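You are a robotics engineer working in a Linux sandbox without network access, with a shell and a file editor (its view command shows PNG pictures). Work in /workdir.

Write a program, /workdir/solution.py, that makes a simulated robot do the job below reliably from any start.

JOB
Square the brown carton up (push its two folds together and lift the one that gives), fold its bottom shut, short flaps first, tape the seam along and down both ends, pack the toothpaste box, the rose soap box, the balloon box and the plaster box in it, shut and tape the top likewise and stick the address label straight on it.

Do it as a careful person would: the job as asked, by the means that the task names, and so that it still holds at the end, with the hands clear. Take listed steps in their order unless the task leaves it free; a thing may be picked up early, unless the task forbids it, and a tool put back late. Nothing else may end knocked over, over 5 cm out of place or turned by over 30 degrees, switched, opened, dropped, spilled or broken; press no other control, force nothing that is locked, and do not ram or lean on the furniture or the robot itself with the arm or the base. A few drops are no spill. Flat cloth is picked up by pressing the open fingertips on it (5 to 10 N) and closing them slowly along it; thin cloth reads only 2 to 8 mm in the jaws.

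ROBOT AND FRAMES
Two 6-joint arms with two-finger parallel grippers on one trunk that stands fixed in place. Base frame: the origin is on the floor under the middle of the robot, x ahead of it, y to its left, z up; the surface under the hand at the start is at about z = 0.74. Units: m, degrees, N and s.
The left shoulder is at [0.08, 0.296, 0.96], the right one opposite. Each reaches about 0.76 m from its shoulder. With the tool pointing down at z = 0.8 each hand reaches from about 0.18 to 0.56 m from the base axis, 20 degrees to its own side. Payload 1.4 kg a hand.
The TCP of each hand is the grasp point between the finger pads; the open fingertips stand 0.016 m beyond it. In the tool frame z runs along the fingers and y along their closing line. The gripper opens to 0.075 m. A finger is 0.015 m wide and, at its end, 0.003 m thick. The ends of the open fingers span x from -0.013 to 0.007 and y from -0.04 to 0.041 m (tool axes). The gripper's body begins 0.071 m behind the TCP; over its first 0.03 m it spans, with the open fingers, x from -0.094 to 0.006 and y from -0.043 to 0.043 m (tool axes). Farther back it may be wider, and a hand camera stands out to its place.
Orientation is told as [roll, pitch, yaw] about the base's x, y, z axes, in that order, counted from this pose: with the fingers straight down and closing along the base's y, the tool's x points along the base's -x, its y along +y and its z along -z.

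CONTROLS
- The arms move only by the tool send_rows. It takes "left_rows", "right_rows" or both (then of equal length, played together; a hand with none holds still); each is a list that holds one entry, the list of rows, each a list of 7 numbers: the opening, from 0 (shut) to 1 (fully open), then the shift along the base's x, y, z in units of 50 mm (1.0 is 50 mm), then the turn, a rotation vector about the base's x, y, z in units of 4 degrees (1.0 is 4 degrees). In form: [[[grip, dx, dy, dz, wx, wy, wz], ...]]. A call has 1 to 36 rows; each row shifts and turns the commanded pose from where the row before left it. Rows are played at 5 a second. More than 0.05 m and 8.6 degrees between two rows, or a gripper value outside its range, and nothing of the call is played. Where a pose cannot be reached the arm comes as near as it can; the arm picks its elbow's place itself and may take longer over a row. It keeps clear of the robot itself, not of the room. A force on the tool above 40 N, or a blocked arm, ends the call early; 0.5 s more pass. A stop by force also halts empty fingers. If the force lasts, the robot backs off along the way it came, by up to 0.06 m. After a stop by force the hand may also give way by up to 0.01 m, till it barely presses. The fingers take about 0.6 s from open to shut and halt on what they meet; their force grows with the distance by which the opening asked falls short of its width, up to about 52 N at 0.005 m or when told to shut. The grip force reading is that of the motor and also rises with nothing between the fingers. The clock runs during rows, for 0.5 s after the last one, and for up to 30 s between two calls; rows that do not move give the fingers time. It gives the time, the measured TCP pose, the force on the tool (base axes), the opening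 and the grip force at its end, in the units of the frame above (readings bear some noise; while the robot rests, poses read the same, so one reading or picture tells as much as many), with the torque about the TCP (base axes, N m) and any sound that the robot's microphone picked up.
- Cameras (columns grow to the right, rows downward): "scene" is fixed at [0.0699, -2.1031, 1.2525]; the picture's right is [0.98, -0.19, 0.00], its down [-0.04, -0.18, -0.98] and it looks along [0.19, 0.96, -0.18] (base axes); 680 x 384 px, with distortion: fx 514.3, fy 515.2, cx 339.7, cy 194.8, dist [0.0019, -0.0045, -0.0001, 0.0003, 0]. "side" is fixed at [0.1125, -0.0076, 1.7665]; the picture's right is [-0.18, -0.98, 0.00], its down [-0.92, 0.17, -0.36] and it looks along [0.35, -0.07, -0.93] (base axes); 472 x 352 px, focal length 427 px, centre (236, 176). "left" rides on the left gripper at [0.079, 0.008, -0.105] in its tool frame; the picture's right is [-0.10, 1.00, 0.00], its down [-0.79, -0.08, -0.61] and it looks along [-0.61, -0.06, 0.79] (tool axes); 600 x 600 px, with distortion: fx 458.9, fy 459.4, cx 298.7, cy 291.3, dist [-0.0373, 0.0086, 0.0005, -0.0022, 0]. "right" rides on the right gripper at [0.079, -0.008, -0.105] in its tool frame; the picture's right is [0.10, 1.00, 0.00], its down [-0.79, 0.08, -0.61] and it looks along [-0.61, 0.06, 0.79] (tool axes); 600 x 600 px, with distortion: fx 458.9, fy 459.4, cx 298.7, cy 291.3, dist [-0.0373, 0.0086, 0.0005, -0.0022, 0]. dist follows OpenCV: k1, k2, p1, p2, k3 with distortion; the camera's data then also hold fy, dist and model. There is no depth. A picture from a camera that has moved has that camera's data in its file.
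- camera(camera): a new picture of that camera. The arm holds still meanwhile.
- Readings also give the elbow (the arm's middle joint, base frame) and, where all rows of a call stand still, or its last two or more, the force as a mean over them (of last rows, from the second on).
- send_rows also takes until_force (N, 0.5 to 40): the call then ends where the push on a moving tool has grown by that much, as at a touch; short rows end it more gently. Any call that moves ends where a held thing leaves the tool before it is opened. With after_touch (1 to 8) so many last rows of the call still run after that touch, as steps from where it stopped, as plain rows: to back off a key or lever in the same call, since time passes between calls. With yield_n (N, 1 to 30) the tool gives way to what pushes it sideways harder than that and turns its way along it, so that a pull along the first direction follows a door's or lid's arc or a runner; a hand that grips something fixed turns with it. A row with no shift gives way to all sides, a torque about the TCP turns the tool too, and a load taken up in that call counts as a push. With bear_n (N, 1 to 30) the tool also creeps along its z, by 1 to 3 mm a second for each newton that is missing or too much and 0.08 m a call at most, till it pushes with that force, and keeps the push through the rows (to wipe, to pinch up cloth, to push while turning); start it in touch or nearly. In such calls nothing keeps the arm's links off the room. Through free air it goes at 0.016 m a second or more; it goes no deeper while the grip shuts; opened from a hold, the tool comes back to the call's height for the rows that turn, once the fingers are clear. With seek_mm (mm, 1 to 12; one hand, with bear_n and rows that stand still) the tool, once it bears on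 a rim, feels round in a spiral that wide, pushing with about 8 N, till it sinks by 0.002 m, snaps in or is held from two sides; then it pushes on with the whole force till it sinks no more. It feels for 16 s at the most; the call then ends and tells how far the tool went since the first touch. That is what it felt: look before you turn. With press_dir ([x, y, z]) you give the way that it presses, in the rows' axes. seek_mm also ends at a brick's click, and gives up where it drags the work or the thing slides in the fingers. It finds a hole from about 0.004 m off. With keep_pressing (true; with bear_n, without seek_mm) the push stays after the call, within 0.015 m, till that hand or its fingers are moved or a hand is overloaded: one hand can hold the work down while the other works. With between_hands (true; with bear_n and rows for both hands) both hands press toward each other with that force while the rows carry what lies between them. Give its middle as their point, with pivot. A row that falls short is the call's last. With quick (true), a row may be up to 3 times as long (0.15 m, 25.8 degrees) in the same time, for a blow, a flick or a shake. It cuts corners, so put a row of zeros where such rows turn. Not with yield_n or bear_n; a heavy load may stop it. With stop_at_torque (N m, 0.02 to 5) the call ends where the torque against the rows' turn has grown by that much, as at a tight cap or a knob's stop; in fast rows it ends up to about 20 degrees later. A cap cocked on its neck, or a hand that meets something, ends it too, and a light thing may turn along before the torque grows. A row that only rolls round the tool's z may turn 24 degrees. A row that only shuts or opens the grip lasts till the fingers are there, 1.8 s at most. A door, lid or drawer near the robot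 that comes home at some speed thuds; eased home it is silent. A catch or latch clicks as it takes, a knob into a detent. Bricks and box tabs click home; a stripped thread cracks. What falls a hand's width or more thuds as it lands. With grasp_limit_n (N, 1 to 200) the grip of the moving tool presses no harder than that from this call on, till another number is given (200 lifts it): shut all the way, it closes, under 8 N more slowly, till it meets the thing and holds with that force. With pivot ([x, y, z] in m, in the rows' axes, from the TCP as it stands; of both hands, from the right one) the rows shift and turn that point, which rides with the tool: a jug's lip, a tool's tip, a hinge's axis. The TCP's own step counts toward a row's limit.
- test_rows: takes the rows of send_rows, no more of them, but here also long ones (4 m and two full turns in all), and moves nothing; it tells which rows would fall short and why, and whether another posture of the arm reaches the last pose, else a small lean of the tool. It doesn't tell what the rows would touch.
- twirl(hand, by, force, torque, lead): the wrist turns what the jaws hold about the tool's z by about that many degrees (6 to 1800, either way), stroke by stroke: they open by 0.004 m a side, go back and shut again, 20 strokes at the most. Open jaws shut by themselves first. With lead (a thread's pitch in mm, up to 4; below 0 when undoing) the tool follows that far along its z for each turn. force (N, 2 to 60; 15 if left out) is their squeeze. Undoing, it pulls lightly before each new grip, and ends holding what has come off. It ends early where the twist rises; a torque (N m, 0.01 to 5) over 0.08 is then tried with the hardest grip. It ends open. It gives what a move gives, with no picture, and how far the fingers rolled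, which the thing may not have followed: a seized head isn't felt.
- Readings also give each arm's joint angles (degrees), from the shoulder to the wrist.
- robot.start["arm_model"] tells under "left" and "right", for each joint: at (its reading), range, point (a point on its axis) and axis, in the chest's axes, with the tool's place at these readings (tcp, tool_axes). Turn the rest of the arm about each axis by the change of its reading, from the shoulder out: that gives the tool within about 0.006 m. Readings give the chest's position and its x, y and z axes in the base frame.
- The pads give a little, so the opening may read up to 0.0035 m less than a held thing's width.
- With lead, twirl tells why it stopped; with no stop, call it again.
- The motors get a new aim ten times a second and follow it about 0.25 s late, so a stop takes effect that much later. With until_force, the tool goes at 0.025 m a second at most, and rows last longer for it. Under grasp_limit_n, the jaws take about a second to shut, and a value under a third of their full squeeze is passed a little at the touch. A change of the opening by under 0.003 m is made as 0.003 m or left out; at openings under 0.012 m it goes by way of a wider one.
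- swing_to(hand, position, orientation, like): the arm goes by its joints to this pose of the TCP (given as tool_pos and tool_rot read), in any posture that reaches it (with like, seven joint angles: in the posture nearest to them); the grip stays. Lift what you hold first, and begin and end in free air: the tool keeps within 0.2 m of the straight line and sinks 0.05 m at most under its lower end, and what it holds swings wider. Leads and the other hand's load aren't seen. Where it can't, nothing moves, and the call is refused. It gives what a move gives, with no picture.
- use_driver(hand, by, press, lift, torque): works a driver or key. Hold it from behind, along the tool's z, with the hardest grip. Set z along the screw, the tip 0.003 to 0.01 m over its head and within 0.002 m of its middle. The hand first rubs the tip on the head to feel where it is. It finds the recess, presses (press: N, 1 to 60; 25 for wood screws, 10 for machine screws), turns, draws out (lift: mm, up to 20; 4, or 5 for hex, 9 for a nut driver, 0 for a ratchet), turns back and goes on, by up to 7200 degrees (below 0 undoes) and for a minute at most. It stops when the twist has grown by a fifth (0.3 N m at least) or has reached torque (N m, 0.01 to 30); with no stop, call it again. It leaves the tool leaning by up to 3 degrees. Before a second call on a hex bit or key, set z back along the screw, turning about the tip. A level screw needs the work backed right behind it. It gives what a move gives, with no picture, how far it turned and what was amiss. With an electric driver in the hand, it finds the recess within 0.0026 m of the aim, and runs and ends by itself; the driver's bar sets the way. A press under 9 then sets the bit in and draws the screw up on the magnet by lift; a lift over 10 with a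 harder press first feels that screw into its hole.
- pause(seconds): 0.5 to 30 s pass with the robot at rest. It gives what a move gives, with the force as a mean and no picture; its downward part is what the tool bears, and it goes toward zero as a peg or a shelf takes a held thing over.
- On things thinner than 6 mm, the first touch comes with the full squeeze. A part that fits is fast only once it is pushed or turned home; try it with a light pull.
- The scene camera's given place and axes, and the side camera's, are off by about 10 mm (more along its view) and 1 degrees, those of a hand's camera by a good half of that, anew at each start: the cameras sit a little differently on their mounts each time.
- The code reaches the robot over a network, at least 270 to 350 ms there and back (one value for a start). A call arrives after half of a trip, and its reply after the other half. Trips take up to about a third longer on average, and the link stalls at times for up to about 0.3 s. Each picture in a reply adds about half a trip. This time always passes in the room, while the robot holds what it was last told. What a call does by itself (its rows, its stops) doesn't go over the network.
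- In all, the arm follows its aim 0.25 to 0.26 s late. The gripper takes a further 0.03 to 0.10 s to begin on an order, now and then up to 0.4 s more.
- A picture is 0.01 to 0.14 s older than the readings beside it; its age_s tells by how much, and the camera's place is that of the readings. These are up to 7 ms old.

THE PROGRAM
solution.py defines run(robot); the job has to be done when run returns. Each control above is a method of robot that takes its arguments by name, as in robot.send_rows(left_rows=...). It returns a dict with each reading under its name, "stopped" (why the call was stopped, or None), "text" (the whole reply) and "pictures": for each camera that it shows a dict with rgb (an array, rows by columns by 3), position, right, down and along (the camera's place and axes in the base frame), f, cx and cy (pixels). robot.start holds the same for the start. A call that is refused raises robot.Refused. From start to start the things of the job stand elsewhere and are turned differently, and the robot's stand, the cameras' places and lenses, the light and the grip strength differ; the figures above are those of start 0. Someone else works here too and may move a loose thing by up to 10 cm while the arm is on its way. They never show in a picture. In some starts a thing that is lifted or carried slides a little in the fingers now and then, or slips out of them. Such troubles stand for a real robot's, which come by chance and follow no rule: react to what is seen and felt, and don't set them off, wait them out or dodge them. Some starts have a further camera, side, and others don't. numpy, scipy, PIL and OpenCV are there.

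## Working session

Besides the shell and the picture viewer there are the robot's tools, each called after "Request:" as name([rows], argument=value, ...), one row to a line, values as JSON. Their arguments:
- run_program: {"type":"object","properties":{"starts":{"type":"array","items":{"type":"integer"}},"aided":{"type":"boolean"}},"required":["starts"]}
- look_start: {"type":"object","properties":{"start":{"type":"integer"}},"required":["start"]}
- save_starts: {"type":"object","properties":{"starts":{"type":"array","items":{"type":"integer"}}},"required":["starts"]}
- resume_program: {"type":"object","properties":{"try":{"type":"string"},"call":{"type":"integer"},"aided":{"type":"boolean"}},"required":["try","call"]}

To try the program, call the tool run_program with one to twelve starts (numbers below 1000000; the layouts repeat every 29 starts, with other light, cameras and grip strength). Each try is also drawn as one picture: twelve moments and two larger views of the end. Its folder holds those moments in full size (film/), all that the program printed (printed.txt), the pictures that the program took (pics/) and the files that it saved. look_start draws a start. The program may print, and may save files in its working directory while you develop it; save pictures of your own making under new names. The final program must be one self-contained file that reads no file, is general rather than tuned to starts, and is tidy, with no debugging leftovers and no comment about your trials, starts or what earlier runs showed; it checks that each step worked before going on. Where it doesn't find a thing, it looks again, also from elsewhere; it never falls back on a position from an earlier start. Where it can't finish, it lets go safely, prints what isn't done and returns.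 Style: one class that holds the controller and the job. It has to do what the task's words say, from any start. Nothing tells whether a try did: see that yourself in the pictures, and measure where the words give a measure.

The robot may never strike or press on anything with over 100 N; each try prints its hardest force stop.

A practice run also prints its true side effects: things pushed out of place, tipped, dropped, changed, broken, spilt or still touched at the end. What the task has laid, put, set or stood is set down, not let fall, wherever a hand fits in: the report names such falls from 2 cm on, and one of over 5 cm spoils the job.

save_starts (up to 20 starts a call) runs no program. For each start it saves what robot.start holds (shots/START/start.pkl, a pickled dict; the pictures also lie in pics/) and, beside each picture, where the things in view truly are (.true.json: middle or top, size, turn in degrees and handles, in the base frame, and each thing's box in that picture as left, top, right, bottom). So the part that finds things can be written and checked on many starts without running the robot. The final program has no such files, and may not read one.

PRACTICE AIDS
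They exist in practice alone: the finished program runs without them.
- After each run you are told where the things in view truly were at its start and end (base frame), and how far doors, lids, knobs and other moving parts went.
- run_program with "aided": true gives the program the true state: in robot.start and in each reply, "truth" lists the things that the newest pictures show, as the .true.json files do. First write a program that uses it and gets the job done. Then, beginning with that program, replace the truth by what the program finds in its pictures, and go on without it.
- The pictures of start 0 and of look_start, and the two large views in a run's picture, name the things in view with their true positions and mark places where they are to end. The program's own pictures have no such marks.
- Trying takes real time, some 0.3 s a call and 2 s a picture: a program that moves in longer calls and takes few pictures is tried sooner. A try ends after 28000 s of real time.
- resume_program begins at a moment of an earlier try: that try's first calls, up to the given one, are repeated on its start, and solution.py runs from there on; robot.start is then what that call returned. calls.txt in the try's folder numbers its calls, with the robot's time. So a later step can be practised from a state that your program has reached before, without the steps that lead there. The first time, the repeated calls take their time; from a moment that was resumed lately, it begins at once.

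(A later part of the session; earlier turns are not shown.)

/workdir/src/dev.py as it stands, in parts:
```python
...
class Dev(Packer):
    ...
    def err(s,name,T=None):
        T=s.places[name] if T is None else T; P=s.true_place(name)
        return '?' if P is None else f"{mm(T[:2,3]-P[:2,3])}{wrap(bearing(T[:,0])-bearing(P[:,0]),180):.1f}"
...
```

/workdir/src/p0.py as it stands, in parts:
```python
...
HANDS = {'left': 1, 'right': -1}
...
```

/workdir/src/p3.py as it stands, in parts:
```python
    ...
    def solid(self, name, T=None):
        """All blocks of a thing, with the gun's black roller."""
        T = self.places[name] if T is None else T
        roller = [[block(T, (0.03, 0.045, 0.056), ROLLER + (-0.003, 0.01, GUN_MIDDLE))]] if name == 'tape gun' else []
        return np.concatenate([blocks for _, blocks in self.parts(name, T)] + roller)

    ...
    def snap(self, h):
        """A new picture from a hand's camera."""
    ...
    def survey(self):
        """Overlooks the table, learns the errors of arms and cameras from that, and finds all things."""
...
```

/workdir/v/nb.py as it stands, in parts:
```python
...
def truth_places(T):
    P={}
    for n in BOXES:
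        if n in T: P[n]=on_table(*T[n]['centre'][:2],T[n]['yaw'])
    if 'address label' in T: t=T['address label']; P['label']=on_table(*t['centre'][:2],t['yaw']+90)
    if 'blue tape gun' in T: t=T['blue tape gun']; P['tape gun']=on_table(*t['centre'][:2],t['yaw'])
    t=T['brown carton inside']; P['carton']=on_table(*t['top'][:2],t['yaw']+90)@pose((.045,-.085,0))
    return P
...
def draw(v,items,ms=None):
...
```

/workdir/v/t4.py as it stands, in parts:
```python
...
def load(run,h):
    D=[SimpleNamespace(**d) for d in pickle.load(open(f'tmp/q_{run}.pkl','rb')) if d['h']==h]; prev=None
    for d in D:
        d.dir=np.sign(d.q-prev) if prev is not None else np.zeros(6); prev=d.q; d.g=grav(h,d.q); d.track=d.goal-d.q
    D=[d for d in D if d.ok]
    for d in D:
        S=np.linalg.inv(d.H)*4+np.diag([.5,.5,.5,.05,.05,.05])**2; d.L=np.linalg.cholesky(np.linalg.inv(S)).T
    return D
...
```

```bash
cd /workdir && cat src/p2.py
```

```text
class Packer:
    def __init__(self, robot):
        self.robot, self.reading = robot, robot.start
        self.random = np.random.default_rng(0)
        self.offsets = {h: np.zeros(6) for h in HANDS}
        self.mounts = {h: np.eye(4) for h in HANDS}
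        self.held = {h: None for h in HANDS}
        self.opening = {h: min(1.0, self.width(h) / JAW) for h in HANDS}
        self.aim, self.sent, self.lens = {}, {}, {}
        self.places, self.sizes = {}, {name: size for name, (_, size) in BOXES.items()}
        self.carton = SimpleNamespace(lying=True, shear=87.7, upper=np.zeros(4), lower=np.zeros(4))
        self.table = SimpleNamespace(near=0.15, far=0.8, right=-0.75, left=0.75)
        self.furniture = [block(pose((0, 0, 0.8)), (0.3, 0.8, 0.18)), block(pose((0, 0, 1.2)), (0.16, 0.12, 0.8)),
                          block(pose((0.5, 0, TABLE - 0.1)), (1.2, 2.4, 0.2))]
        for h in HANDS:
            self.rebase(h)

    # ---------------------------------------------------------------- kinematics

    @staticmethod
    def joints(h, T):
        """The joint angles for a tool pose; the elbow's is less than 14 where the pose is too far away."""
        side, x, z = HANDS[h], T[:3, 0], T[:3, 2]
        wrist = T[:3, 3] - 0.1664 * z - 0.044 * x - (0.06, 0.3 * side, 0.96)
        out = level(bearing(wrist))
        pitch = wrap(bearing((z[2], z @ out)) - 90) + 90
        r, up = wrist @ out - 0.02 - 0.074 * sin(pitch), wrist[2] - 0.074 * cos(pitch)
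        bend = np.degrees(np.arccos(np.clip((r * r + up * up - 0.264 ** 2 - 0.2522 ** 2) / (2 * 0.264 * 0.2522), -1, 1)))
        shoulder = bearing((up, r)) - bearing((0.264 + 0.2522 * cos(bend), 0.2522 * sin(bend)))
        x0 = cos(pitch) * out - sin(pitch) * Z
        return np.array([-side * bearing(out), shoulder, bend + 13.76, pitch - shoulder - bend - 13.76,
                         90 + side * np.degrees(np.arcsin(np.clip(z @ cross(Z, out), -1, 1))),
                         -side * bearing((x @ x0, z @ cross(x0, x)))])

    @staticmethod
    def chain(h, q):
        """Tool pose, points on the six joint axes and those axes, for joint angles q."""
        side, out = HANDS[h], level(-HANDS[h] * q[0])
        across, link = cross(Z, out), lambda a: sin(a) * out + cos(a) * Z
        base = np.array([0.06, 0.3 * side, 0.96])
        shoulder = base + 0.02 * out
        elbow = shoulder + 0.264 * link(q[1])
        forearm = elbow + 0.2522 * link(q[1] + q[2] - 13.76)
        ahead, x0 = link(q[1] + q[2] + q[3]), link(q[1] + q[2] + q[3] + 90)
        wrist = forearm + 0.074 * ahead
        z = sin(q[4]) * ahead - side * cos(q[4]) * across
        x = cos(q[5]) * x0 - side * sin(q[5]) * cross(z, x0)
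        return (pose(wrist + 0.1664 * z + 0.044 * x, np.column_stack([x, cross(z, x), z])),
                np.array([base, shoulder, elbow, forearm, wrist, wrist]),
                np.array([-side * Z, across, across, across, -side * x0, -side * z]))

    def limits(self, h):
        low, high = JOINT_RANGE.T + self.offsets[h]
        return np.maximum(low, (-999, -999, 26, -999, -999, -999)), high

    def margin(self, h, *poses):
        """The least distance of any joint from its limits in these poses; negative where one is out of reach."""
        (low, high), q = self.limits(h), np.array([self.joints(h, T) for T in poses])
        return min((q - low).min(), (high - q).min())

    def reachable(self, h, T):
        """The joint angles for T, or for the nearest pose that the arm can take; the place counts most."""
        q, (low, high) = self.joints(h, T), self.limits(h)
        if min((q - low).min(), (high - q).min()) >= 1.5:
            return q

        def miss(angles):
            shift, spin = step(self.chain(h, angles)[0], T)
            return np.r_[1500 * shift, spin]
        return least_squares(miss, np.clip(q, low + 1.6, high - 1.6), bounds=(low + 1.5, high - 1.5), max_nfev=25).x

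    def weights(self, h, q):
        """The torques that the arm's own weight and that of its load put on the joints."""
        T, points, axes = self.chain(h, q)
        torque = lambda at, weight: cross(axes, at - points)[:, 2] * -weight
        own = torque(apply(T, (-0.035, 0, -0.11)), 7.8)
        for k, weight in ((1, 14.7), (2, 9.8), (3, 3.9)):
            own += torque((points[k] + points[k + 1]) / 2, weight) * (np.arange(6) <= k)
        held = self.held[h]
        return own, torque(apply(T @ held.pose, (0.02, 0, 0)), held.weight) if held else np.zeros(6)

    def motors(self, h):
        return np.delete(self.reading[h + '_joint angles'], 2)

    def tool(self, h):
        """Where the tool truly is: the motors' readings, corrected for their offsets and for the sag of the links."""
        q = self.motors(h) + self.offsets[h]
        return self.chain(h, q + LINK_SAG * sum(self.weights(h, q)))[0]

    def command(self, h, T):
        """The pose to ask of the robot for the tool to come to rest at T."""
        q = self.reachable(h, T)
        own, load = self.weights(h, q)
        q = q - self.offsets[h] - LINK_SAG * (own + load) - np.degrees(load / MOTOR_STIFFNESS)
        return self.chain(h, np.clip(q, *(JOINT_RANGE + (0.5, -0.5)).T))[0]

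    def pushing(self, h, T, force, at=None):
        """The aim under which the soft arm rests at T while it pushes with this force, by default with its fingertips."""
        q = self.reachable(h, T)
        T, points, axes = self.chain(h, q)
        torques = cross(axes, (apply(T, TIP * Z) if at is None else at) - points) @ force
        return self.chain(h, q + np.degrees(torques / MOTOR_STIFFNESS))[0]

    def body(self, h, q, opening=None):
        """Balls (x, y, z, radius) that fill the fingers (the first ten), the hand, the arm and the camera (the last five)."""
        finger = FINGER_BALLS + (0, JAW / 2 * (self.opening[h] if opening is None else opening), 0, 0)
        T, (_, shoulder, elbow, forearm, wrist, _), axes = self.chain(h, q)
        knee = elbow + 0.06 * cross(unit(forearm - elbow), axes[1])
        return np.vstack([moved(T, np.stack([finger, finger * (1, -1, 1, 1)], 1).reshape(-1, 4)), moved(T, PALM_BALLS),
                          balls_at([wrist + 0.06 * HANDS[h] * axes[4], forearm, elbow], (0.036, 0.04, 0.048)),
                          balls_at(np.linspace(knee, forearm, 7)[1:-1], 0.032),
                          balls_at(np.linspace(shoulder, elbow, 6)[1:-1], 0.042), moved(T, CAMERA_BALLS)])

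    def bulk(self, h, q=None, opening=None):
        """The balls of an arm and of what it holds, by default as it stands."""
        q = self.joints(h, self.tool(h)) if q is None else q
        balls, held = self.body(h, q, opening), self.held[h]
        return np.vstack([balls, moved(self.chain(h, q)[0] @ held.pose, held.balls)]) if held else balls

    # ---------------------------------------------------------------- motion

    @staticmethod
    def other(h):
        return 'left' if h == 'right' else 'right'

    def fingertip(self, h):
        return apply(self.tool(h), TIP * Z)

    def force(self, h):
        return np.array(self.reading[h + '_force'])

    def width(self, h):
        return self.reading[h + '_gripper_width']

    def rebase(self, h):
        """Takes the place where a free hand has come to rest for its aim."""
        self.aim[h] = self.tool(h)
        self.sent[h] = self.command(h, self.aim[h])

    def play(self, paths, **options):
        """Sends lists of (aim, opening), one list a hand. Returns whether they were played to their end."""
        sent, rows = {h: self.sent[h] for h in paths}, []
        for goals in zip(*paths.values()):
            ends = {h: self.command(h, T) for h, (T, _) in zip(paths, goals)}
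            steps = {h: step(sent[h], ends[h]) for h in paths}
            n = int(max(max(length(shift) / 0.049, length(spin) / 8.5) for shift, spin in steps.values())) + 1
            rows += n * [{h: [float(v) for v in (opening, *(steps[h][0] / n / 0.05), *(steps[h][1] / n / 4))]
                          for h, (_, opening) in zip(paths, goals)}]
            sent = ends
        for first in range(0, len(rows), 36):
            self.reading = self.robot.send_rows(**{h + '_rows': [[row[h] for row in rows[first:first + 36]]] for h in paths},
                                                **options)
            if self.reading['stopped']:
                for h in HANDS:
                    self.aim[h], self.sent[h] = self.tool(h), self.chain(h, self.motors(h))[0]
                self.opening.update({h: rows[first][h][0] for h in paths})
                return False
        for h, path in paths.items():
            (self.aim[h], self.opening[h]), self.sent[h] = path[-1], sent[h]
            if h + ' hand out of reach' in self.reading['text']:
                self.rebase(h)
        return True

    def move(self, left=None, right=None, speed=0.03, spin=7, **options):
        """Moves along straight lines, by at most `speed` and `spin` a row.

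        A hand's goal is a pose, a (pose, opening), or a list of such, which the hands pass together.
        """
        goals = {h: g if isinstance(g, list) else [g] for h, g in zip(HANDS, (left, right)) if g is not None}
        paths = {h: [(self.aim[h], self.opening[h])] for h in goals}
        for i in range(max(map(len, goals.values()))):
            leg = {}
            for h, way in goals.items():
                goal, (start, opening) = way[min(i, len(way) - 1)], paths[h][-1]
                leg[h] = (start, *goal) if isinstance(goal, tuple) else (start, goal, opening)
            n = int(max(length(d) / limit for A, B, _ in leg.values() for d, limit in zip(step(A, B), (speed, spin))) + 0.999) or 1
            for h, (A, B, opening) in leg.items():
                paths[h] += [(blend(A, B, k / n), opening) for k in range(1, n + 1)]
        return self.play({h: path[1:] for h, path in paths.items()}, **options)

    def set_jaws(self, h, opening, **options):
        self.play({h: [(self.aim[h], opening)] * 2}, **options)

    def roominess(self, h, blocks, opening=None):
        """A function of an arm's joint angles: how far it then is from the blocks and from the other arm."""
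        others = self.bulk(self.other(h))

        def room(q):
            balls = self.bulk(h, q, opening)
            return min(clearance(balls, blocks), gap(balls, others) - 0.01)
        return room

    def route(self, h, start, goal, room):
        """Joint angles that lead from start to goal through free air, or None."""
        ends, (low, high) = [(q, room(q) - 0.002) for q in (start, goal)], self.limits(h)
        span = lambda a, b: length((a - b) * (1, 1, 0.8, 0.5, 0.5, 0.25))
        free = lambda q: room(q) >= min(0.025, *(had + 0.001 * span(q, end) for end, had in ends))
        clear = lambda a, b: all(map(free, self.random.permutation(np.linspace(a, b, int(span(a, b) / 2) + 3)[1:-1])))
        if clear(start, goal):
            return [start, goal]
        trees, found = ([[start]], [[goal]]), []
        for attempt in range(900):
            q = start + (goal - start) * self.random.uniform(-0.1, 1.1) + self.random.normal(0, 8 + attempt / 12, 6)
            q = np.clip(q, low + 4, high - 4)
            if free(q):
                ways = [next((way + [q] for way in sorted(tree, key=lambda way: span(way[-1], q))[:3] if clear(way[-1], q)), None)
                        for tree in trees]
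                if all(ways):
                    found.append(ways[0] + ways[1][-2::-1])
                for tree, way in zip(trees, ways):
                    tree += [way] if way else []
            if found and attempt + 20 * len(found) > 70:
                return min(found, key=lambda way: sum(map(span, way, way[1:])))

    def travel(self, h, T, opening=None, blocks=None):
        """Takes a hand to a pose round whatever is in its way; the other arm makes room if it is free to."""
        opening = self.opening[h] if opening is None else opening
        blocks = self.obstacles() if blocks is None else blocks
        start, goal = self.reachable(h, self.aim[h]), self.reachable(h, T)
        way = self.route(h, start, goal, self.roominess(h, blocks, max(opening, self.opening[h])))
        if way is None:
            raise RuntimeError(f'no free way for the {h} hand')
        path, pace = [], 0.7 if self.held[h] else 1
        for a, b in zip(way, way[1:]):
            poses = [self.chain(h, q)[0] for q in np.linspace(a, b, 11)]
            n = max(length(d) / limit for A, B in zip(poses, poses[1:]) for d, limit in zip(step(A, B), (0.0044, 0.8)))
            path += [(self.chain(h, q)[0], opening) for q in [*np.linspace(a, b, int(n / pace) + 2)[1:], b]]
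        done = self.play({h: path})
        if done:
            self.rebase(h)
        return done
```

```bash
cd /workdir && cat src/p3.py src/dev.py dev/f1.py mk.sh rs.py
```

```text
    # ---------------------------------------------------------------- the things

    def carton_frame(self, T=None, form=None):
        """The frame in the middle of the carton's walls."""
        T, form = self.places['carton'] if T is None else T, form or self.carton
        if form.lying:
            return T @ pose((0.0035 + 0.085 * cos(form.shear)) * Z) @ turn(Y, -90)
        return T @ pose((0.0525 if form.lower.any() else 0.136) * Z)

    def parts(self, name, T=None, form=None):
        """The (colour, blocks) of a thing that stands on the table at T."""
        T, form = self.places[name] if T is None else T, form or self.carton
        if name == 'carton':
            parts = {'brown': carton_blocks(self.carton_frame(T, form), form.shear, form.upper, form.lower)}
        elif name == 'label':
            parts = {'white': [block(T, LABEL, FEEDER_TOP * Z)], 'navy': [block(T, (0.118, 0.12, 0.074), (0.0265, 0, 0.037))]}
        elif name == 'tape gun':
            T = T @ pose(GUN_MIDDLE * Z)
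            parts = {'orange': disc(T, 0.052, 0.048, (0.044, 0.0105, 0))
                     + [block(T @ pose((0.107, -0.026, 0)) @ turn(Z, -33), (0.07, 0.002, 0.048))],
                     'blue': [block(T, (0.14, 0.022, 0.03), (-0.0835, -0.0175, 0))]}
        else:
            parts = {BOXES[name][0]: [block(T, self.sizes[name], self.sizes[name][2] / 2 * Z)]}
        return [(colour, np.array(blocks)) for colour, blocks in parts.items()]

    def solid(self, name, T=None):
        """All blocks of a thing, with the gun's black roller."""
        T = self.places[name] if T is None else T
        roller = [[block(T, (0.03, 0.045, 0.056), ROLLER + (-0.003, 0.01, GUN_MIDDLE))]] if name == 'tape gun' else []
        return np.concatenate([blocks for _, blocks in self.parts(name, T)] + roller)

    def obstacles(self, *skipped):
        return np.concatenate([self.furniture] + [self.solid(name) for name in self.places if name not in skipped])

    # ---------------------------------------------------------------- seeing

    def snap(self, h):
        """A new picture from a hand's camera."""
        view = develop(self.robot.camera(camera=h)['pictures'][h])
        read = pose(self.reading[h + '_tool_pos'],
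                    Rotation.from_euler('xyz', self.reading[h + '_tool_rot'], degrees=True).as_matrix() * (-1, 1, -1))
        if h not in self.lens:
            self.lens[h] = SimpleNamespace(mount=inverse(read) @ view.camera, f=view.f, centre=view.centre, dist=view.dist)
        view.hand, view.tool = h, self.tool(h)
        view.angles = self.joints(h, view.tool) - self.offsets[h]
        view.camera = view.tool @ self.lens[h].mount @ self.mounts[h]
        return view

    def search(self, views, name, places):
        """That of the places (x, y, yaw) at which the views show a thing best."""
        parts = [(colour, spots(blocks, 0.04, 0.8)) for colour, blocks in self.parts(name, pose(TABLE * Z))]
        score = np.zeros(len(places))
        if name == 'plaster box' and 'tape gun' in self.places:
            gun = spots(self.solid('tape gun'), 0.03)
            score -= 9 * (length(places[:, None, :2] - gun[:, :2]).min(1) < 0.02)
        x, y, c, s = places[:, :1], places[:, 1:2], cos(places[:, 2:]), sin(places[:, 2:])
        for colour, points in parts:
            a, b, z = self.random.permutation(points)[:60 if name == 'carton' else 24].T
            points = np.stack([x + c * a - s * b, y + s * a + c * b, z + 0 * x], -1)
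            for view in views:
                if view.masks[colour].sum() > 100:
                    score += np.concatenate([evidence(view, colour, chunk).mean(1)
                                             for chunk in np.array_split(points, len(points) // 9000 + 1)])
        return places[np.argmax(score)]

    def guess(self, views, name, near=None, span=0.12, swing=30):
        """The rough place of a thing: anywhere on the table, or within span and swing of a place."""
        grid = lambda *axes: np.array(list(itertools.product(*axes)))
        if near is None:
            table, yaws = self.table, {'carton': range(-60, 61, 15), 'label': range(-75, 76, 25), 'tape gun': range(0, 360, 20)}
            places = grid(np.arange(table.near, table.far, 0.02), np.arange(table.right, table.left, 0.02),
                          yaws.get(name, range(-90, 90, 30)))
        else:
            shifts = np.arange(-span, span + 0.001, 0.015)
            places = (*near[:2, 3], bearing(near[:, 0])) + grid(shifts, shifts, np.arange(-swing, swing + 1, 10))
        shifts = np.arange(-0.016, 0.017, 0.004)
        x, y, yaw = self.search(views, name, self.search(views, name, places) + grid(shifts, shifts, range(-18, 19, 3)))
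        return on_table(x, y, yaw)

    def calibrate(self, views, names, radii):
        """Fits the offsets of the joints, the cameras' mounts and the places of things to the views."""
        def unpack(x):
            arms, things = x[:24].reshape(2, 12), x[24:].reshape(-1, 3)
            return ({h: self.offsets[h] + a[:6] for h, a in zip(HANDS, arms)},
                    {h: self.mounts[h] @ pose(a[6:9], spun(a[9:])) for h, a in zip(HANDS, arms)},
                    {name: self.places[name] @ pose((*t[:2], 0)) @ turn(Z, t[2]) for name, t in zip(names, things)})

        def model(x):
            offsets, mounts, places = unpack(x)
            return ([self.chain(v.hand, v.angles + offsets[v.hand])[0] @ self.lens[v.hand].mount @ mounts[v.hand] for v in views],
                    [(colour, places[name] @ blocks) for name in names for colour, blocks in shapes[name]])
        shapes = {name: self.parts(name, np.eye(4)) for name in names}
        arm = [0.8, 0.8, 0.8, 2.5, 2.5, 2.5, 0.004, 0.004, 0.008, 0.5, 0.5, 0.5]
        x, doubt, agreeing = fit(views, model, 2 * arm + len(names) * [0.05, 0.05, 15], radii)
        for view, camera in zip(views, model(x)[0]):
            view.camera = camera
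        self.offsets, self.mounts, places = unpack(x)
        self.places.update(places)
        return doubt, agreeing

    def refine(self, views, name, T):
        """Fits a thing near T to the views and, if they show it surely, notes its place and form."""
        def unpack(x):
            form = self.carton
            if len(x) > 3:
                form = SimpleNamespace(**{**vars(form), 'shear': form.shear + x[3], 'upper': form.upper + x[4:]})
            return T @ pose((*x[:2], 0)) @ turn(Z, x[2]), form
        cameras, spread = np.array([view.camera for view in views]), [0.02, 0.02, 10]
        if name == 'carton' and self.carton.shear < 80:
            spread += [8] + 4 * [0.1 if self.carton.upper.min() > 80 else 8]
        x, doubt, agreeing = fit(views, lambda x: (cameras, self.parts(name, *unpack(x))), spread, (16, 10, 6, 4, 3))
        T, form = unpack(x)
        signs = np.concatenate([evidence(view, colour, spots(blocks, 0.02, 0.8)[None])[0]
                                for colour, blocks in self.parts(name, T, form) for view in views])
        self.note(name, T, doubt, agreeing, signs.sum() / (np.abs(signs).sum() + 1))
        if agreeing < 12 or doubt[:2].max() > 0.002 or doubt[2] > 2.5 or signs.sum() < 0.4 * np.abs(signs).sum():
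            return False
        self.places[name], self.carton = T, form
        return True

    def note(self, *a):
        pass

    def in_sight(self, h, q, points, others):
        """The share of the points that a hand's camera shows at joint angles q, past the balls of the arms."""
        lens = self.lens[h]
        camera = self.chain(h, q)[0] @ lens.mount
        balls = moved(inverse(camera), np.vstack([self.bulk(h, q, 1 if not self.held[h] else None), others]))
        balls = balls[balls[:, 2] > 0.03]
        rays = apply(inverse(camera), points)
        along = np.clip(rays @ balls[:, :3].T / length(rays)[:, None] ** 2, 0, 1)
        free = (length(along[..., None] * rays[:, None] - balls[:, :3]) > 1.1 * balls[:, 3]).all(1)
        return (free & (np.abs(project(lens, rays) - lens.centre) < 0.95 * lens.centre).all(1)).mean()

    def look(self, h, points, earlier=(), slope=(35, 85)):
        """Takes a hand to where it sees the points, from another side than the earlier views, and takes a picture."""
        middle, size = points.mean(0), length(points - points.mean(0)).max()
        points, now, others = self.random.permutation(points)[:40], self.joints(h, self.aim[h]), self.bulk(self.other(h))
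        room, ranked = self.roominess(h, self.obstacles(), 1), []
        for _ in range(4000):
            around, down, roll, nod, far = self.random.uniform((0, slope[0], 0, 0, 0.17 + size), (360, slope[1], 360, 22, 0.3 + 1.4 * size))
            sight = cos(down) * level(around) - sin(down) * Z
            T = aimed(middle - far * sight, sight, x=level(roll)) @ turn(X, -nod) @ inverse(self.lens[h].mount)
            if self.margin(h, T) > 6 and room(q := self.joints(h, T)) > 0.03:
                alike = max([0] + [sight @ unit(middle - view.camera[:3, 3]) - 0.6 for view in earlier])
                ranked.append((self.in_sight(h, q, points, others) - alike - 0.5 * far - 0.001 * length(q - now), T))
                if len(ranked) == 60:
                    break
        if ranked:
            self.travel(h, max(ranked, key=lambda entry: entry[0])[1], None if self.held[h] else 1)
        return self.snap(h)

    def find(self, name, *hands, least=1):
        """Looks for a thing, first where it was, then from other sides and all over the table."""
        views = []
        for attempt in range(6):
            h, last = hands[attempt % len(hands)], self.places.get(name)
            if last is not None and attempt < least + 2:
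                views.append(self.look(h, spots(self.solid(name), 0.04, 1 + 0.5 * (attempt >= least)), views))
            else:
                x, y = self.random.uniform((0.35, 0.1), (0.55, 0.45)) * (1, HANDS[h])
                views.append(self.look(h, spots([block(on_table(x, y, 0), (0.3, 0.3, 0.01))], 0.06), views))
            if len(views) >= least and self.spot(views, name, anywhere=last is None or attempt >= least + 2):
                return self.places[name]
        raise RuntimeError(f'the {name} is not to be seen')

    def spot(self, views, name, anywhere=False):
        """Whether the views show a thing surely, near its last place or anywhere; notes where."""
        return self.refine(views, name, self.guess(views, name, None if anywhere else self.places[name]))

    def chart(self, views):
        """Finds the table's edges and what stands along its back."""
        xs, ys = np.arange(0.12, 1.0, 0.01), np.arange(-0.9, 0.9, 0.01)
        grid = np.stack(np.broadcast_arrays(xs[:, None], ys, TABLE), -1)
        seen = lambda colour: sum(sample(v.masks[colour], project(v, apply(inverse(v.camera), grid))) for v in views)
        green, white = seen('green'), seen('white')
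        top = cv2.morphologyEx(np.uint8((green > 0.9) & (green > 0.5 * white)), cv2.MORPH_OPEN, np.ones((5, 5)))
        rows, columns = np.nonzero(top.sum(1) > 15)[0], np.nonzero(top.sum(0) > 12)[0]
        if not len(rows) or not len(columns):
            raise RuntimeError('the table is not to be seen')
        standing = cv2.morphologyEx(np.uint8((white > 0.9) & (green < 0.5)), cv2.MORPH_OPEN, np.ones((3, 3)))
        feet = []
        for band in np.array_split(np.arange(columns[0], columns[-1]), 13):
            behind = [x for x, row in zip(xs, standing[:, band]) if row.any() and x > xs[rows[0]] + 0.3]
            if 'label' in self.places and np.abs(ys[band] - self.places['label'][1, 3]).min() < 0.1:
                behind = [x for x in behind if x > self.places['label'][0, 3] + 0.1]
            feet.append((min(behind + [0.95]), ys[band].mean(), 0.01 * len(band) + 0.01))
        self.table = SimpleNamespace(near=xs[rows[0]], far=min(0.8, max(x for x, _, _ in feet)), right=ys[columns[0]], left=ys[columns[-1]])
        return [block(pose((x, y, TABLE)) @ turn(Y, 15), (0.2, width, 0.29), (0.1, 0, 0.145)) for x, y, width in feet]

    def survey(self):
        """Overlooks the table, learns the errors of arms and cameras from that, and finds all things."""
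        unknown = np.array(self.furniture + [block(on_table(0.5, 0, 0), (0.8, 1.8, 0.1), 0.05 * Z),
                                             block(on_table(0.6, 0, 0) @ turn(Y, 20), (0.3, 1.0, 0.3), (0.15, 0, 0.15))])
        views, hands = [], sorted(HANDS, key=lambda h: HANDS[h] * self.aim[h][1, 3])
        for q, h in itertools.product(SURVEY, hands):
            self.travel(h, self.chain(h, np.array(q, float))[0], 1, unknown)
            views.append(self.snap(h))
        self.places['carton'] = self.guess(views, 'carton')
        self.calibrate(views, ['carton'], (60, 40, 25, 15, 8))
        self.chart(views)
        names = ['tape gun', 'label', *BOXES]
        for name in names:
            self.places[name] = self.guess(views, name)
        self.calibrate(views, ['carton'] + names, (20, 12, 8))
        for name in names:
            if not self.spot(views, name, anywhere=True):
                del self.places[name]
        doubt, agreeing = self.calibrate(views, list(self.places), (6, 4, 3))
        self.note('calibration', doubt, agreeing)
        if agreeing < 300:
            raise RuntimeError('the flat carton is not to be seen')
        self.furniture += self.chart(views)
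        for h in HANDS:
            self.rebase(h)
        for name in names:
            if name not in self.places:
                self.find(name, *sorted(HANDS, reverse=name in ('tape gun', 'plaster box')))
        self.views = views



import re, pickle, time, traceback
RESUME=''
np.set_printoptions(suppress=True,linewidth=170,precision=1)
def mm(v): return np.round(np.array(v)*1000).astype(int)
TN={'carton':'brown carton right wall','label':'address label','tape gun':'blue tape gun'}
class Tap:
    Refused=None
    def __init__(s,robot): s.r=robot; s.start=robot.start; s.Refused=robot.Refused; s.n=0; s.truth={}; s.fresh=[]; s.note(robot.start,'start',{})
    def note(s,rep,name,kw):
        if rep.get('truth') is not None and rep.get('pictures'):
            for t in rep['truth']: s.truth[t['name']]=t
            s.fresh=[t['name'] for t in rep['truth']]
        r=dict(rep); r['pictures']={k:{a:b for a,b in p.items() if a!='rgb'} for k,p in (rep.get('pictures') or {}).items()}
        with open('replies.pkl','ab') as f: pickle.dump((s.n,name,kw,r),f)
    def __getattr__(s,name):
        def call(**kw):
            rep=getattr(s.r,name)(**kw); s.n+=1; s.note(rep,name,kw)
            if name=='send_rows':
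                if rep['stopped'] and 'as much as was asked' not in rep['stopped']: print(f"   STOP #{s.n}",rep['stopped'][:120])
                for l in rep['text'].split('\n'):
                    if l and not re.match(r"(heard|stops so|clock|left_|right_|chest|left joints|right joints|stopped)",l): print(f"   >> #{s.n}",l[:160])
            return rep
        return call
class Dev(Packer):
    verbose=False
    def __init__(s,robot):
        super().__init__(robot if 'plain' in vars(type(robot)) else Tap(robot)); s.stage=0
        if RESUME and robot.start['clock']>1:
            st,n,truth=pickle.loads(bytes.fromhex(RESUME)); s.__dict__.update(st); s.robot.n=n; s.robot.truth=truth
    def save(s):
        with open('state.pkl','ab') as f: pickle.dump(({k:v for k,v in s.__dict__.items() if k not in ('robot','reading','views')},s.robot.n,s.robot.truth),f)
    def play(s,paths,**kw):
        for h,P in paths.items():
            m,T=min(((s.margin(h,T),T) for T,_ in P),key=lambda a:a[0])
            if m<-4: print(f"   !! #{s.robot.n} reach {h} {m:.0f}",mm(T[:3,3]),np.round(s.joints(h,T)).astype(int))
        ok=super().play(paths,**kw); s.save(); return ok
    def true_place(s,name):
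        T=s.robot.truth
        if name=='carton':
            if not all(f'brown carton {w} wall' in s.robot.fresh for w in ('left','right')): return None
            a,b=[np.array(T[f'brown carton {w} wall']['centre']) for w in ('left','right')]; return on_table(*((a+b)/2)[:2],wrap(bearing(a-b)-90,180))
        t=T.get(TN.get(name,name))
        if t and t['name'] in s.robot.fresh: return on_table(*t['centre'][:2],t['yaw']+90*(name=='label'))
    def err(s,name,T=None):
        T=s.places[name] if T is None else T; P=s.true_place(name)
        return '?' if P is None else f"{mm(T[:2,3]-P[:2,3])}{wrap(bearing(T[:,0])-bearing(P[:,0]),180):.1f}"
    def note(s,name,*a):
        if not s.verbose: return
        if name=='calibration': print('  cal',a[1],[s.offsets[h] for h in HANDS])
        else: print('  ',name,mm(a[0][:2,3]),'%.0f'%bearing(a[0][:,0]),'err',s.err(name,a[0]),'sd %.1f %.1f n %d ev %.2f'%(a[1][:2].max()*1000,a[1][2],a[2],a[3]))
    def brief(s,*keys):
        o=[]
        for n in sorted(s.robot.fresh):
            t=s.robot.truth[n]
            if any(k in n for k in keys):
                m=''.join(w[0] for w in n.split()[2:]) if 'carton' in n else n.split()[-2]
                o.append(f"{m}:{t['now']:.0f}" if 'now' in t else f"{m or 'C'}:{mm(t.get('centre',t.get('top')))}y{t.get('yaw'):.0f}t{t.get('tilt')}")
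        return ' '.join(o)
    def peek(s,*cs):
        for c in cs or ('side',): s.robot.camera(camera=c)
    def at(s,h): return f"{h[0]} tip{mm(s.fingertip(h))} F{np.round(s.force(h)).astype(int)} w{s.width(h)*1000:.0f}"
def run(robot):
    c=Dev(robot); t=time.process_time(); c.survey(); c.save(); c.robot.fresh=list(c.robot.truth)
    print('cpu %.0f'%(time.process_time()-t),c.robot.n,vars(c.table),[c.offsets[h] for h in HANDS]); print(*[n[:4]+c.err(n) for n in c.places]); print(mm([B[:2,3] for B in c.furniture[3:]])[:,0]-134)
#!/bin/bash
# ./mk.sh dev/eN.py ... : program parts + dev layer + experiment;  ./mk.sh final : the finished program
cd /workdir
if [ "$1" = final ]; then cat src/p[0-9]*.py src/run.py > solution.py; else cat src/p[0-9]*.py src/dev.py "$@" > solution.py; fi
python3 -m py_compile solution.py
#!/usr/bin/env python3
# ./rs.py TRY CALL : after mk.sh, embeds the Dev state of that moment in solution.py
import sys,pickle
tr,call=sys.argv[1],int(sys.argv[2]); best=None
with open(f'/workdir/runs/{tr}/state.pkl','rb') as f:
    try:
        while True:
            st=pickle.load(f)
            if st[1]<=call: best=st
    except EOFError: pass
best=(best[0],call,best[2]); best[0].pop('stage',None) if len(sys.argv)>3 else None
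if len(sys.argv)>3: best[0]['stage']=int(sys.argv[3])
s=open('/workdir/solution.py').read().replace("RESUME=''","RESUME='%s'"%pickle.dumps(best).hex()); open('/workdir/solution.py','w').write(s); print('stage',best[0]['stage'])
```

```bash
cd /workdir && cat v/nb.py v/sim.py
```

```text
import glob,pickle,sys,time
exec(''.join(open(f).read() for f in sorted(glob.glob('/workdir/src/p[0-9]*.py'))))
from PIL import Image
np.set_printoptions(suppress=True,linewidth=170,precision=2)
I4=np.eye(4)
def mm(v): return np.round(np.array(v)*1000).astype(int)
class FakeRobot: start=pickle.load(open('/workdir/shots/3/start.pkl','rb'))
LAY=pickle.load(open('/workdir/tmp/layouts.pkl','rb')); LAY=LAY if isinstance(LAY,dict) else dict(enumerate(LAY))
def truth_places(T):
    P={}
    for n in BOXES:
        if n in T: P[n]=on_table(*T[n]['centre'][:2],T[n]['yaw'])
    if 'address label' in T: t=T['address label']; P['label']=on_table(*t['centre'][:2],t['yaw']+90)
    if 'blue tape gun' in T: t=T['blue tape gun']; P['tape gun']=on_table(*t['centre'][:2],t['yaw'])
    t=T['brown carton inside']; P['carton']=on_table(*t['top'][:2],t['yaw']+90)@pose((.045,-.085,0))
    return P
def lens_of(h):
    p=FakeRobot.start['pictures'][h]; v=develop(p); r=FakeRobot.start
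    read=pose(r[h+'_tool_pos'],Rotation.from_euler('xyz',r[h+'_tool_rot'],degrees=True).as_matrix()*(-1,1,-1))
    return SimpleNamespace(mount=inverse(read)@v.camera,f=v.f,centre=v.centre,dist=v.dist,dark=v.masks['dark'])
def draw(v,items,ms=None):
    im=np.clip(v.rgb,0,255).astype(np.uint8).copy()
    for blocks in items:
        for B in inverse(v.camera)@np.array(blocks):
            for e in CUBE_EDGES:
                P=project(v,apply(B,e[0]+np.linspace(0,1,8)[:,None]*(e[1]-e[0])))
                for a,b in zip(P,P[1:]):
                    if min(a.min(),b.min())>-90: cv2.line(im,tuple((a*16).astype(int)),tuple((b*16).astype(int)),(255,0,0),1,cv2.LINE_AA,4)
    return im[::-1,::-1]
# offline stand-in robot: perfect tracking, flat-colour renderer; after the survey it draws the program's own belief
exec(open('/workdir/v/nb.py').read()); exec(open('/workdir/src/dev.py').read())
LAY2=pickle.load(open('/workdir/tmp/lay2.pkl','rb'))
RGB={'green':(150,172,152),'brown':(190,148,98),'teal':(40,150,150),'pink':(215,120,155),'yellow':(200,170,50),'blue':(70,120,200),'orange':(200,120,35),'white':(225,220,212),'navy':(22,28,38),'dark':(45,45,45)}
FACES=[np.roll([[-.5,-.5,s],[.5,-.5,s],[.5,.5,s],[-.5,.5,s]],k,1) for k in range(3) for s in (-.5,.5)]
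LENSES={h:lens_of(h) for h in HANDS}
class Sim:
    plain=True; Refused=RuntimeError
    def __init__(s,k,seed=0,err=1):
        st=pickle.load(open(f'/workdir/shots/{k}/start.pkl','rb')); rng=np.random.default_rng(seed+100*k); P,tab,feet=LAY2[k]
        s.P=dict(P); s.n=0; s.truth={}; s.fresh=[]; s.c=None; s.belief=False; s.rows=0; s.pics=0
        s.tab=SimpleNamespace(near=min(np.median(feet[[1,2,3,9,10,11,12],0])-.49,.37),left=tab.left,right=tab.left-1.18); s.feet=feet
        s.q={h:np.delete(st[h+'_joint angles'],2).astype(float) for h in HANDS}; s.cmd={h:Packer.chain(h,s.q[h])[0] for h in HANDS}; s.w={h:1. for h in HANDS}
        s.off={h:err*rng.normal(0,[.7,.7,.7,2,2,2]) for h in HANDS}; s.mnt={h:pose(err*rng.normal(0,[.004,.004,.008]),spun(err*rng.normal(0,.45,3))) for h in HANDS}
        s.start=s.reply(); s.start['clock']=0
        s.back=[block(pose((min(x,s.tab.near+.49),y,TABLE))@turn(Y,25 if 3<=i<=7 else 0),(.15,.095,.28 if 3<=i<=7 else .05),(.075,0,.14 if 3<=i<=7 else .025)) for i,(x,y) in enumerate(feet)]
    def reply(s):
        r=dict(stopped=None,text='heard: rip',clock=s.rows/5)
        for h in HANDS:
            T=Packer.chain(h,s.q[h])[0]; r.update({h+'_tool_pos':T[:3,3],h+'_tool_rot':Rotation.from_matrix(T[:3,:3]*(-1,1,-1)).as_euler('xyz',degrees=True),h+'_force':[0,0,0],h+'_gripper_width':JAW*s.w[h],h+'_joint angles':np.insert(s.q[h],2,0),h+'_finger_force':0})
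        return r
    def true(s,h):
        q=s.q[h]+s.off[h]; return q+LINK_SAG*sum(s.c.weights(h,q))
    def send_rows(s,**kw):
        s.n+=1; n=len(next(v for k,v in kw.items() if k.endswith('_rows'))[0]); s.rows+=n; worst=1
        for i in range(n):
            for h in HANDS:
                if h+'_rows' in kw:
                    r=np.array(kw[h+'_rows'][0][i]); s.w[h]=r[0]; s.cmd[h]=pose(s.cmd[h][:3,3]+.05*r[1:4],spun(4*r[4:])@s.cmd[h][:3,:3]); s.q[h]=Packer.joints(h,s.cmd[h])
                    s.q[h]+=np.degrees(s.c.weights(h,s.q[h])[1]/MOTOR_STIFFNESS)
            s.watch()
        return s.reply()
    def watch(s): pass
    def camera(s,camera):
        h=camera; s.n+=1; s.pics+=1
        if h not in HANDS: return {}
        L=LENSES[h]; K=Packer.chain(h,s.true(h))[0]@L.mount@s.mnt[h]; Ki=inverse(K); c=s.c; t=s.tab
        im=np.full((600,600,3),(140,135,130),np.uint8)
        def poly(P,col):
            Q=[]
            for a,b in zip(P,np.roll(P,-1,0)):
                if a[2]>.02: Q.append(a)
                if (a[2]>.02)!=(b[2]>.02): Q.append(a+(b-a)*(.02-a[2])/(b[2]-a[2]))
            if len(Q)>2: Q=np.array(Q); cv2.fillPoly(im,[np.round((Q[:,:2]/Q[:,2:]*L.f+L.centre)*8).astype(np.int32)],col,cv2.LINE_8,3)
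        poly(apply(Ki,[[t.near,t.right,TABLE],[t.near+.7,t.right,TABLE],[t.near+.7,t.left,TABLE],[t.near,t.left,TABLE]]),RGB['green'])
        P=c.places if s.belief else s.P; parts=[p for n in P for p in c.parts(n,P[n])]+[('white',s.back)]+s.extra(); F=[]
        for col,blocks in parts:
            for B in Ki@np.array(blocks):
                eye=inverse(B)[:3,3]
                F+=[(length(apply(B,f).mean(0))-.05*(col=='white'),apply(B,f),RGB[col]) for f in FACES if f.mean(0)@eye>.25]
        for d,Pf,col in sorted(F,key=lambda f:-f[0]): poly(Pf,col)
        o=c.other(h)
        for b in moved(Ki,c.body(o,s.true(o))):
            if b[2]>.06: cv2.circle(im,tuple(int(v) for v in b[:2]/b[2]*L.f+L.centre),int(b[3]/b[2]*459),RGB['dark'],-1)
        im[L.dark]=RGB['dark']; G=Packer.chain(h,s.q[h])[0]@L.mount; s.last=im
        return dict(pictures={h:dict(rgb=im,position=G[:3,3],right=G[:3,0],down=G[:3,1],along=G[:3,2],f=L.f[0],fy=L.f[1],cx=L.centre[0],cy=L.centre[1],dist=np.zeros(5))})
    def extra(s): return []
class SimDev(Dev):
    def __init__(s,robot): robot.c=s; s.held={h:None for h in HANDS}; super().__init__(robot)
    def save(s): pass
    def true_place(s,name): return s.robot.P.get(name)
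if __name__=='__main__':
    for k in map(int,sys.argv[1:]):
        r=Sim(k); c=SimDev(r); t=time.process_time(); c.survey()
        print(k,'cpu %.0f'%(time.process_time()-t),r.n,mm(list(vars(c.table).values())),[c.offsets[h]-r.off[h] for h in HANDS],*[n[:4]+c.err(n) for n in c.places])
```

```bash
cd /workdir && ls runs/064_start3 runs/064_start3/pics | head -50 && cat runs/064_start3/printed.txt | head -30
```

```text
runs/064_start3:
calls.txt
film
film.png
pics
printed.txt
replies.pkl
solution.py
state.pkl

runs/064_start3/pics:
000_left.json
000_left.png
000_right.json
000_right.png
000_scene.json
000_scene.png
000_side.json
000_side.png
002_right.json
002_right.png
006_left.json
006_left.png
008_right.json
008_right.png
011_left.json
011_left.png
013_right.json
013_right.png
016_left.json
016_left.png
018_right.json
018_right.png
021_left.json
021_left.png
023_right.json
023_right.png
026_left.json
026_left.png
029_right.json
029_right.png
031_left.json
031_left.png
034_right.json
034_right.png
037_left.json
037_left.png
040_right.json
040_right.png
042_left.json
Traceback (most recent call last):
  File "solution.py", line 829, in run
    c=Dev(robot); t=time.process_time(); c.survey(); c.save(); c.robot.fresh=list(c.robot.truth)
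                                         ~~~~~~~~^^
  File "solution.py", line 762, in survey
    self.find(name, *sorted(HANDS, reverse=name in ('tape gun', 'plaster box')))
    ~~~~~~~~~^^^^^^^^^^^^^^^^^^^^^^^^^^^^^^^^^^^^^^^^^^^^^^^^^^^^^^^^^^^^^^^^^^^
  File "solution.py", line 709, in find
    raise RuntimeError(f'the {name} is not to be seen')
RuntimeError: the balloon box is not to be seen
```

```bash
cd /workdir && cat > v/rep.py <<'EOF'
# offline replay helpers: views(run) gives a Dev controller and the hand views of a recorded try
exec(open('/workdir/v/nb.py').read()); exec(open('/workdir/src/dev.py').read())
def records(run):
    R=[]
    with open(f'/workdir/runs/{run}/replies.pkl','rb') as f:
        try:
            while True: R.append(pickle.load(f))
        except EOFError: pass
    return R
def states(run):
    R=[]
    with open(f'/workdir/runs/{run}/state.pkl','rb') as f:
        try:
            while True: R.append(pickle.load(f))
        except EOFError: pass
    return R
class Replay:
    plain=True; Refused=RuntimeError
    def __init__(s,run):
        s.run=run; s.R=records(run); s.start=s.R[0][3]; s.n=0; s.truth={}; s.fresh=[]; s.files=sorted(glob.glob(f'/workdir/runs/{run}/pics/*.png'))
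        for n,m,kw,r in s.R:
            for t in r.get('truth') or []: s.truth.setdefault(t['name'],t)
        s.fresh=list(s.truth)
    def picture(s,i):
        n,m,kw,r=s.R[i]; h=kw['camera']; r=dict(r); k=sum(1 for x in s.R[:i+1] if x[1]=='camera')
        fs=[f for f in s.files if not f.split('/')[-1].startswith('000_')]
        r['pictures']={h:dict(r['pictures'][h],rgb=np.array(Image.open(fs[k-1]).convert('RGB')))}; assert h in fs[k-1],(fs[k-1],h)
        return r
class RepDev(Dev):
    def __init__(s,robot): s.held={h:None for h in HANDS}; super().__init__(robot)
    def save(s): pass
    def view(s,i):
        R=s.robot.R; s.reading=[r for n,m,kw,r in R[:i] if 'left_tool_pos' in r][-1]; s.robot.camera=lambda camera: s.robot.picture(i)
        if hasattr(s.robot,'sync'): s.robot.sync(s,i)
        v=s.snap(R[i][2]['camera']); v.n=R[i][0]; v.truth={t['name']:t for t in R[i][3].get('truth') or []}; return v
    def all_views(s): return [s.view(i) for i,x in enumerate(s.robot.R) if x[1]=='camera' and x[2]['camera'] in HANDS]
def sheet(ims,cols,size,name='/workdir/tmp/m.png'):
    ims=[cv2.resize(np.ascontiguousarray(i),(size,size*i.shape[0]//i.shape[1]),interpolation=cv2.INTER_AREA) for i in ims]; ims+=[ims[0]*0]*(-len(ims)%cols)
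    Image.fromarray(np.vstack([np.hstack(ims[i:i+cols]) for i in range(0,len(ims),cols)])).save(name)
EOF
cat > tmp/r1.py <<'EOF'
exec(open('/workdir/v/rep.py').read())
run=sys.argv[1]
c=RepDev(Replay(run)); c.verbose=True; V=c.all_views(); print(len(V)); it=iter(V)
c.travel=lambda *a,**k: True; c.snap=lambda h: next(it); c.find=lambda n,*a: print('find',n)
c.survey(); print(vars(c.table),[c.offsets[h] for h in HANDS]); print(*[n[:4]+c.err(n) for n in c.places])
P=truth_places(c.robot.truth) if 'brown carton inside' in c.robot.truth else {}
sheet([draw(v,[c.solid(n,P.get(n)) for n in P]) for v in V[:14]],4,400)
EOF
for k in 3 5 28; do python3 tmp/r1.py 064_start$k; cp tmp/m.png tmp/m$k.png; done
```

```text
25
   tape gun [ 493 -433] 11 err [9 8]1.3 sd 0.4 0.3 n 293 ev 0.14
   label [535 250] 1 err [ 0 10]1.3 sd 0.3 0.4 n 215 ev 0.87
   toothpaste box [311 196] -75 err [1 5]1.3 sd 0.6 0.3 n 149 ev 0.38
   rose soap box [419 252] -11 err [0 7]0.6 sd 0.3 0.4 n 241 ev 0.77
   balloon box [ 521 -405] 66 err [ 170 -772]-71.7 sd 0.9 1.8 n 55 ev 0.43
   plaster box [ 350 -365] -92 err [15  5]1.4 sd 0.6 0.7 n 155 ev 0.54
  cal 2139 [array([-1.5, -0.5, -0. , -0.5,  0.1,  1.2]), array([ 1.8, -0.5, -0.8, -3. ,  1.2,  2.5])]
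find tape gun
find toothpaste box
{'near': np.float64(0.2600000000000001), 'far': 0.8, 'right': np.float64(-0.6899999999999998), 'left': np.float64(0.5100000000000012)} [array([-1.5, -0.5, -0. , -0.5,  0.1,  1.2]), array([ 1.8, -0.5, -0.8, -3. ,  1.2,  2.5])]
cart[8 9]1.4 labe[-1 10]1.1 rose[-1  8]0.4 ball[ 169 -772]-72.0 plas[15  5]1.5
20
   tape gun [ 424 -265] -3 err [-7 -3]0.1 sd 0.3 0.2 n 345 ev 0.01
   label [673  61] 74 err [ 150 -352]45.8 sd 1.3 1.4 n 34 ev -0.25
   toothpaste box [289 404] -93 err [ 3 -1]-1.0 sd 0.9 0.5 n 140 ev 0.45
   rose soap box [378 391] -6 err [ 2 -2]-2.9 sd 0.5 0.8 n 108 ev 0.49
   balloon box [ 459 -237] 47 err [  98 -762]-53.5 sd 0.8 1.8 n 61 ev 0.21
   plaster box [ 303 -205] -98 err [ 3 -5]-0.5 sd 0.8 0.9 n 81 ev 0.61
  cal 1660 [array([ 0.5, -0.3, -0.5, -1.3,  1.5,  3.7]), array([ 0.5, -0.1, -0.8, -0.8,  1.5, -2. ])]
find tape gun
find label
find balloon box
{'near': np.float64(0.21000000000000008), 'far': np.float64(0.7600000000000006), 'right': np.float64(-0.5499999999999997), 'left': np.float64(0.6600000000000014)} [array([ 0.5, -0.3, -0.5, -1.3,  1.5,  3.7]), array([ 0.5, -0.1, -0.8, -0.8,  1.5, -2. ])]
cart[ 2 -1]0.1 toot[2 0]-0.7 rose[ 2 -1]-2.3 plas[ 3 -3]-0.8
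20
   tape gun [ 621 -208] 29 err [-15  -9]-1.2 sd 0.4 0.2 n 308 ev 0.30
   label [678 383] -31 err [ 4 -9]3.2 sd 0.7 0.7 n 157 ev 0.95
   toothpaste box [420 391] -84 err [-1 -5]-1.0 sd 0.4 0.3 n 246 ev 0.65
   rose soap box [518 450] -101 err [-10  18]87.6 sd 0.9 1.8 n 56 ev 0.19
   balloon box [ 642 -162] 34 err [ 204 -695]-38.8 sd 0.8 1.7 n 58 ev 0.71
   plaster box [ 417 -161] -99 err [-7 -4]-1.6 sd 0.3 0.6 n 148 ev 0.35
  cal 1831 [array([ 0. , -0.6,  0.1, -0.9, -2.4, -2.9]), array([-1.5, -0.6,  0.4,  1.5, -1.8, -1.3])]
find tape gun
find rose soap box
find plaster box
{'near': np.float64(0.3400000000000002), 'far': 0.8, 'right': np.float64(-0.5799999999999997), 'left': np.float64(0.6500000000000014)} [array([ 0. , -0.6,  0.1, -0.9, -2.4, -2.9]), array([-1.5, -0.6,  0.4,  1.5, -1.8, -1.3])]
cart[-5 -8]-0.6 labe[  5 -13]2.8 toot[ 0 -7]-1.3 ball[ 199 -697]-45.1
```

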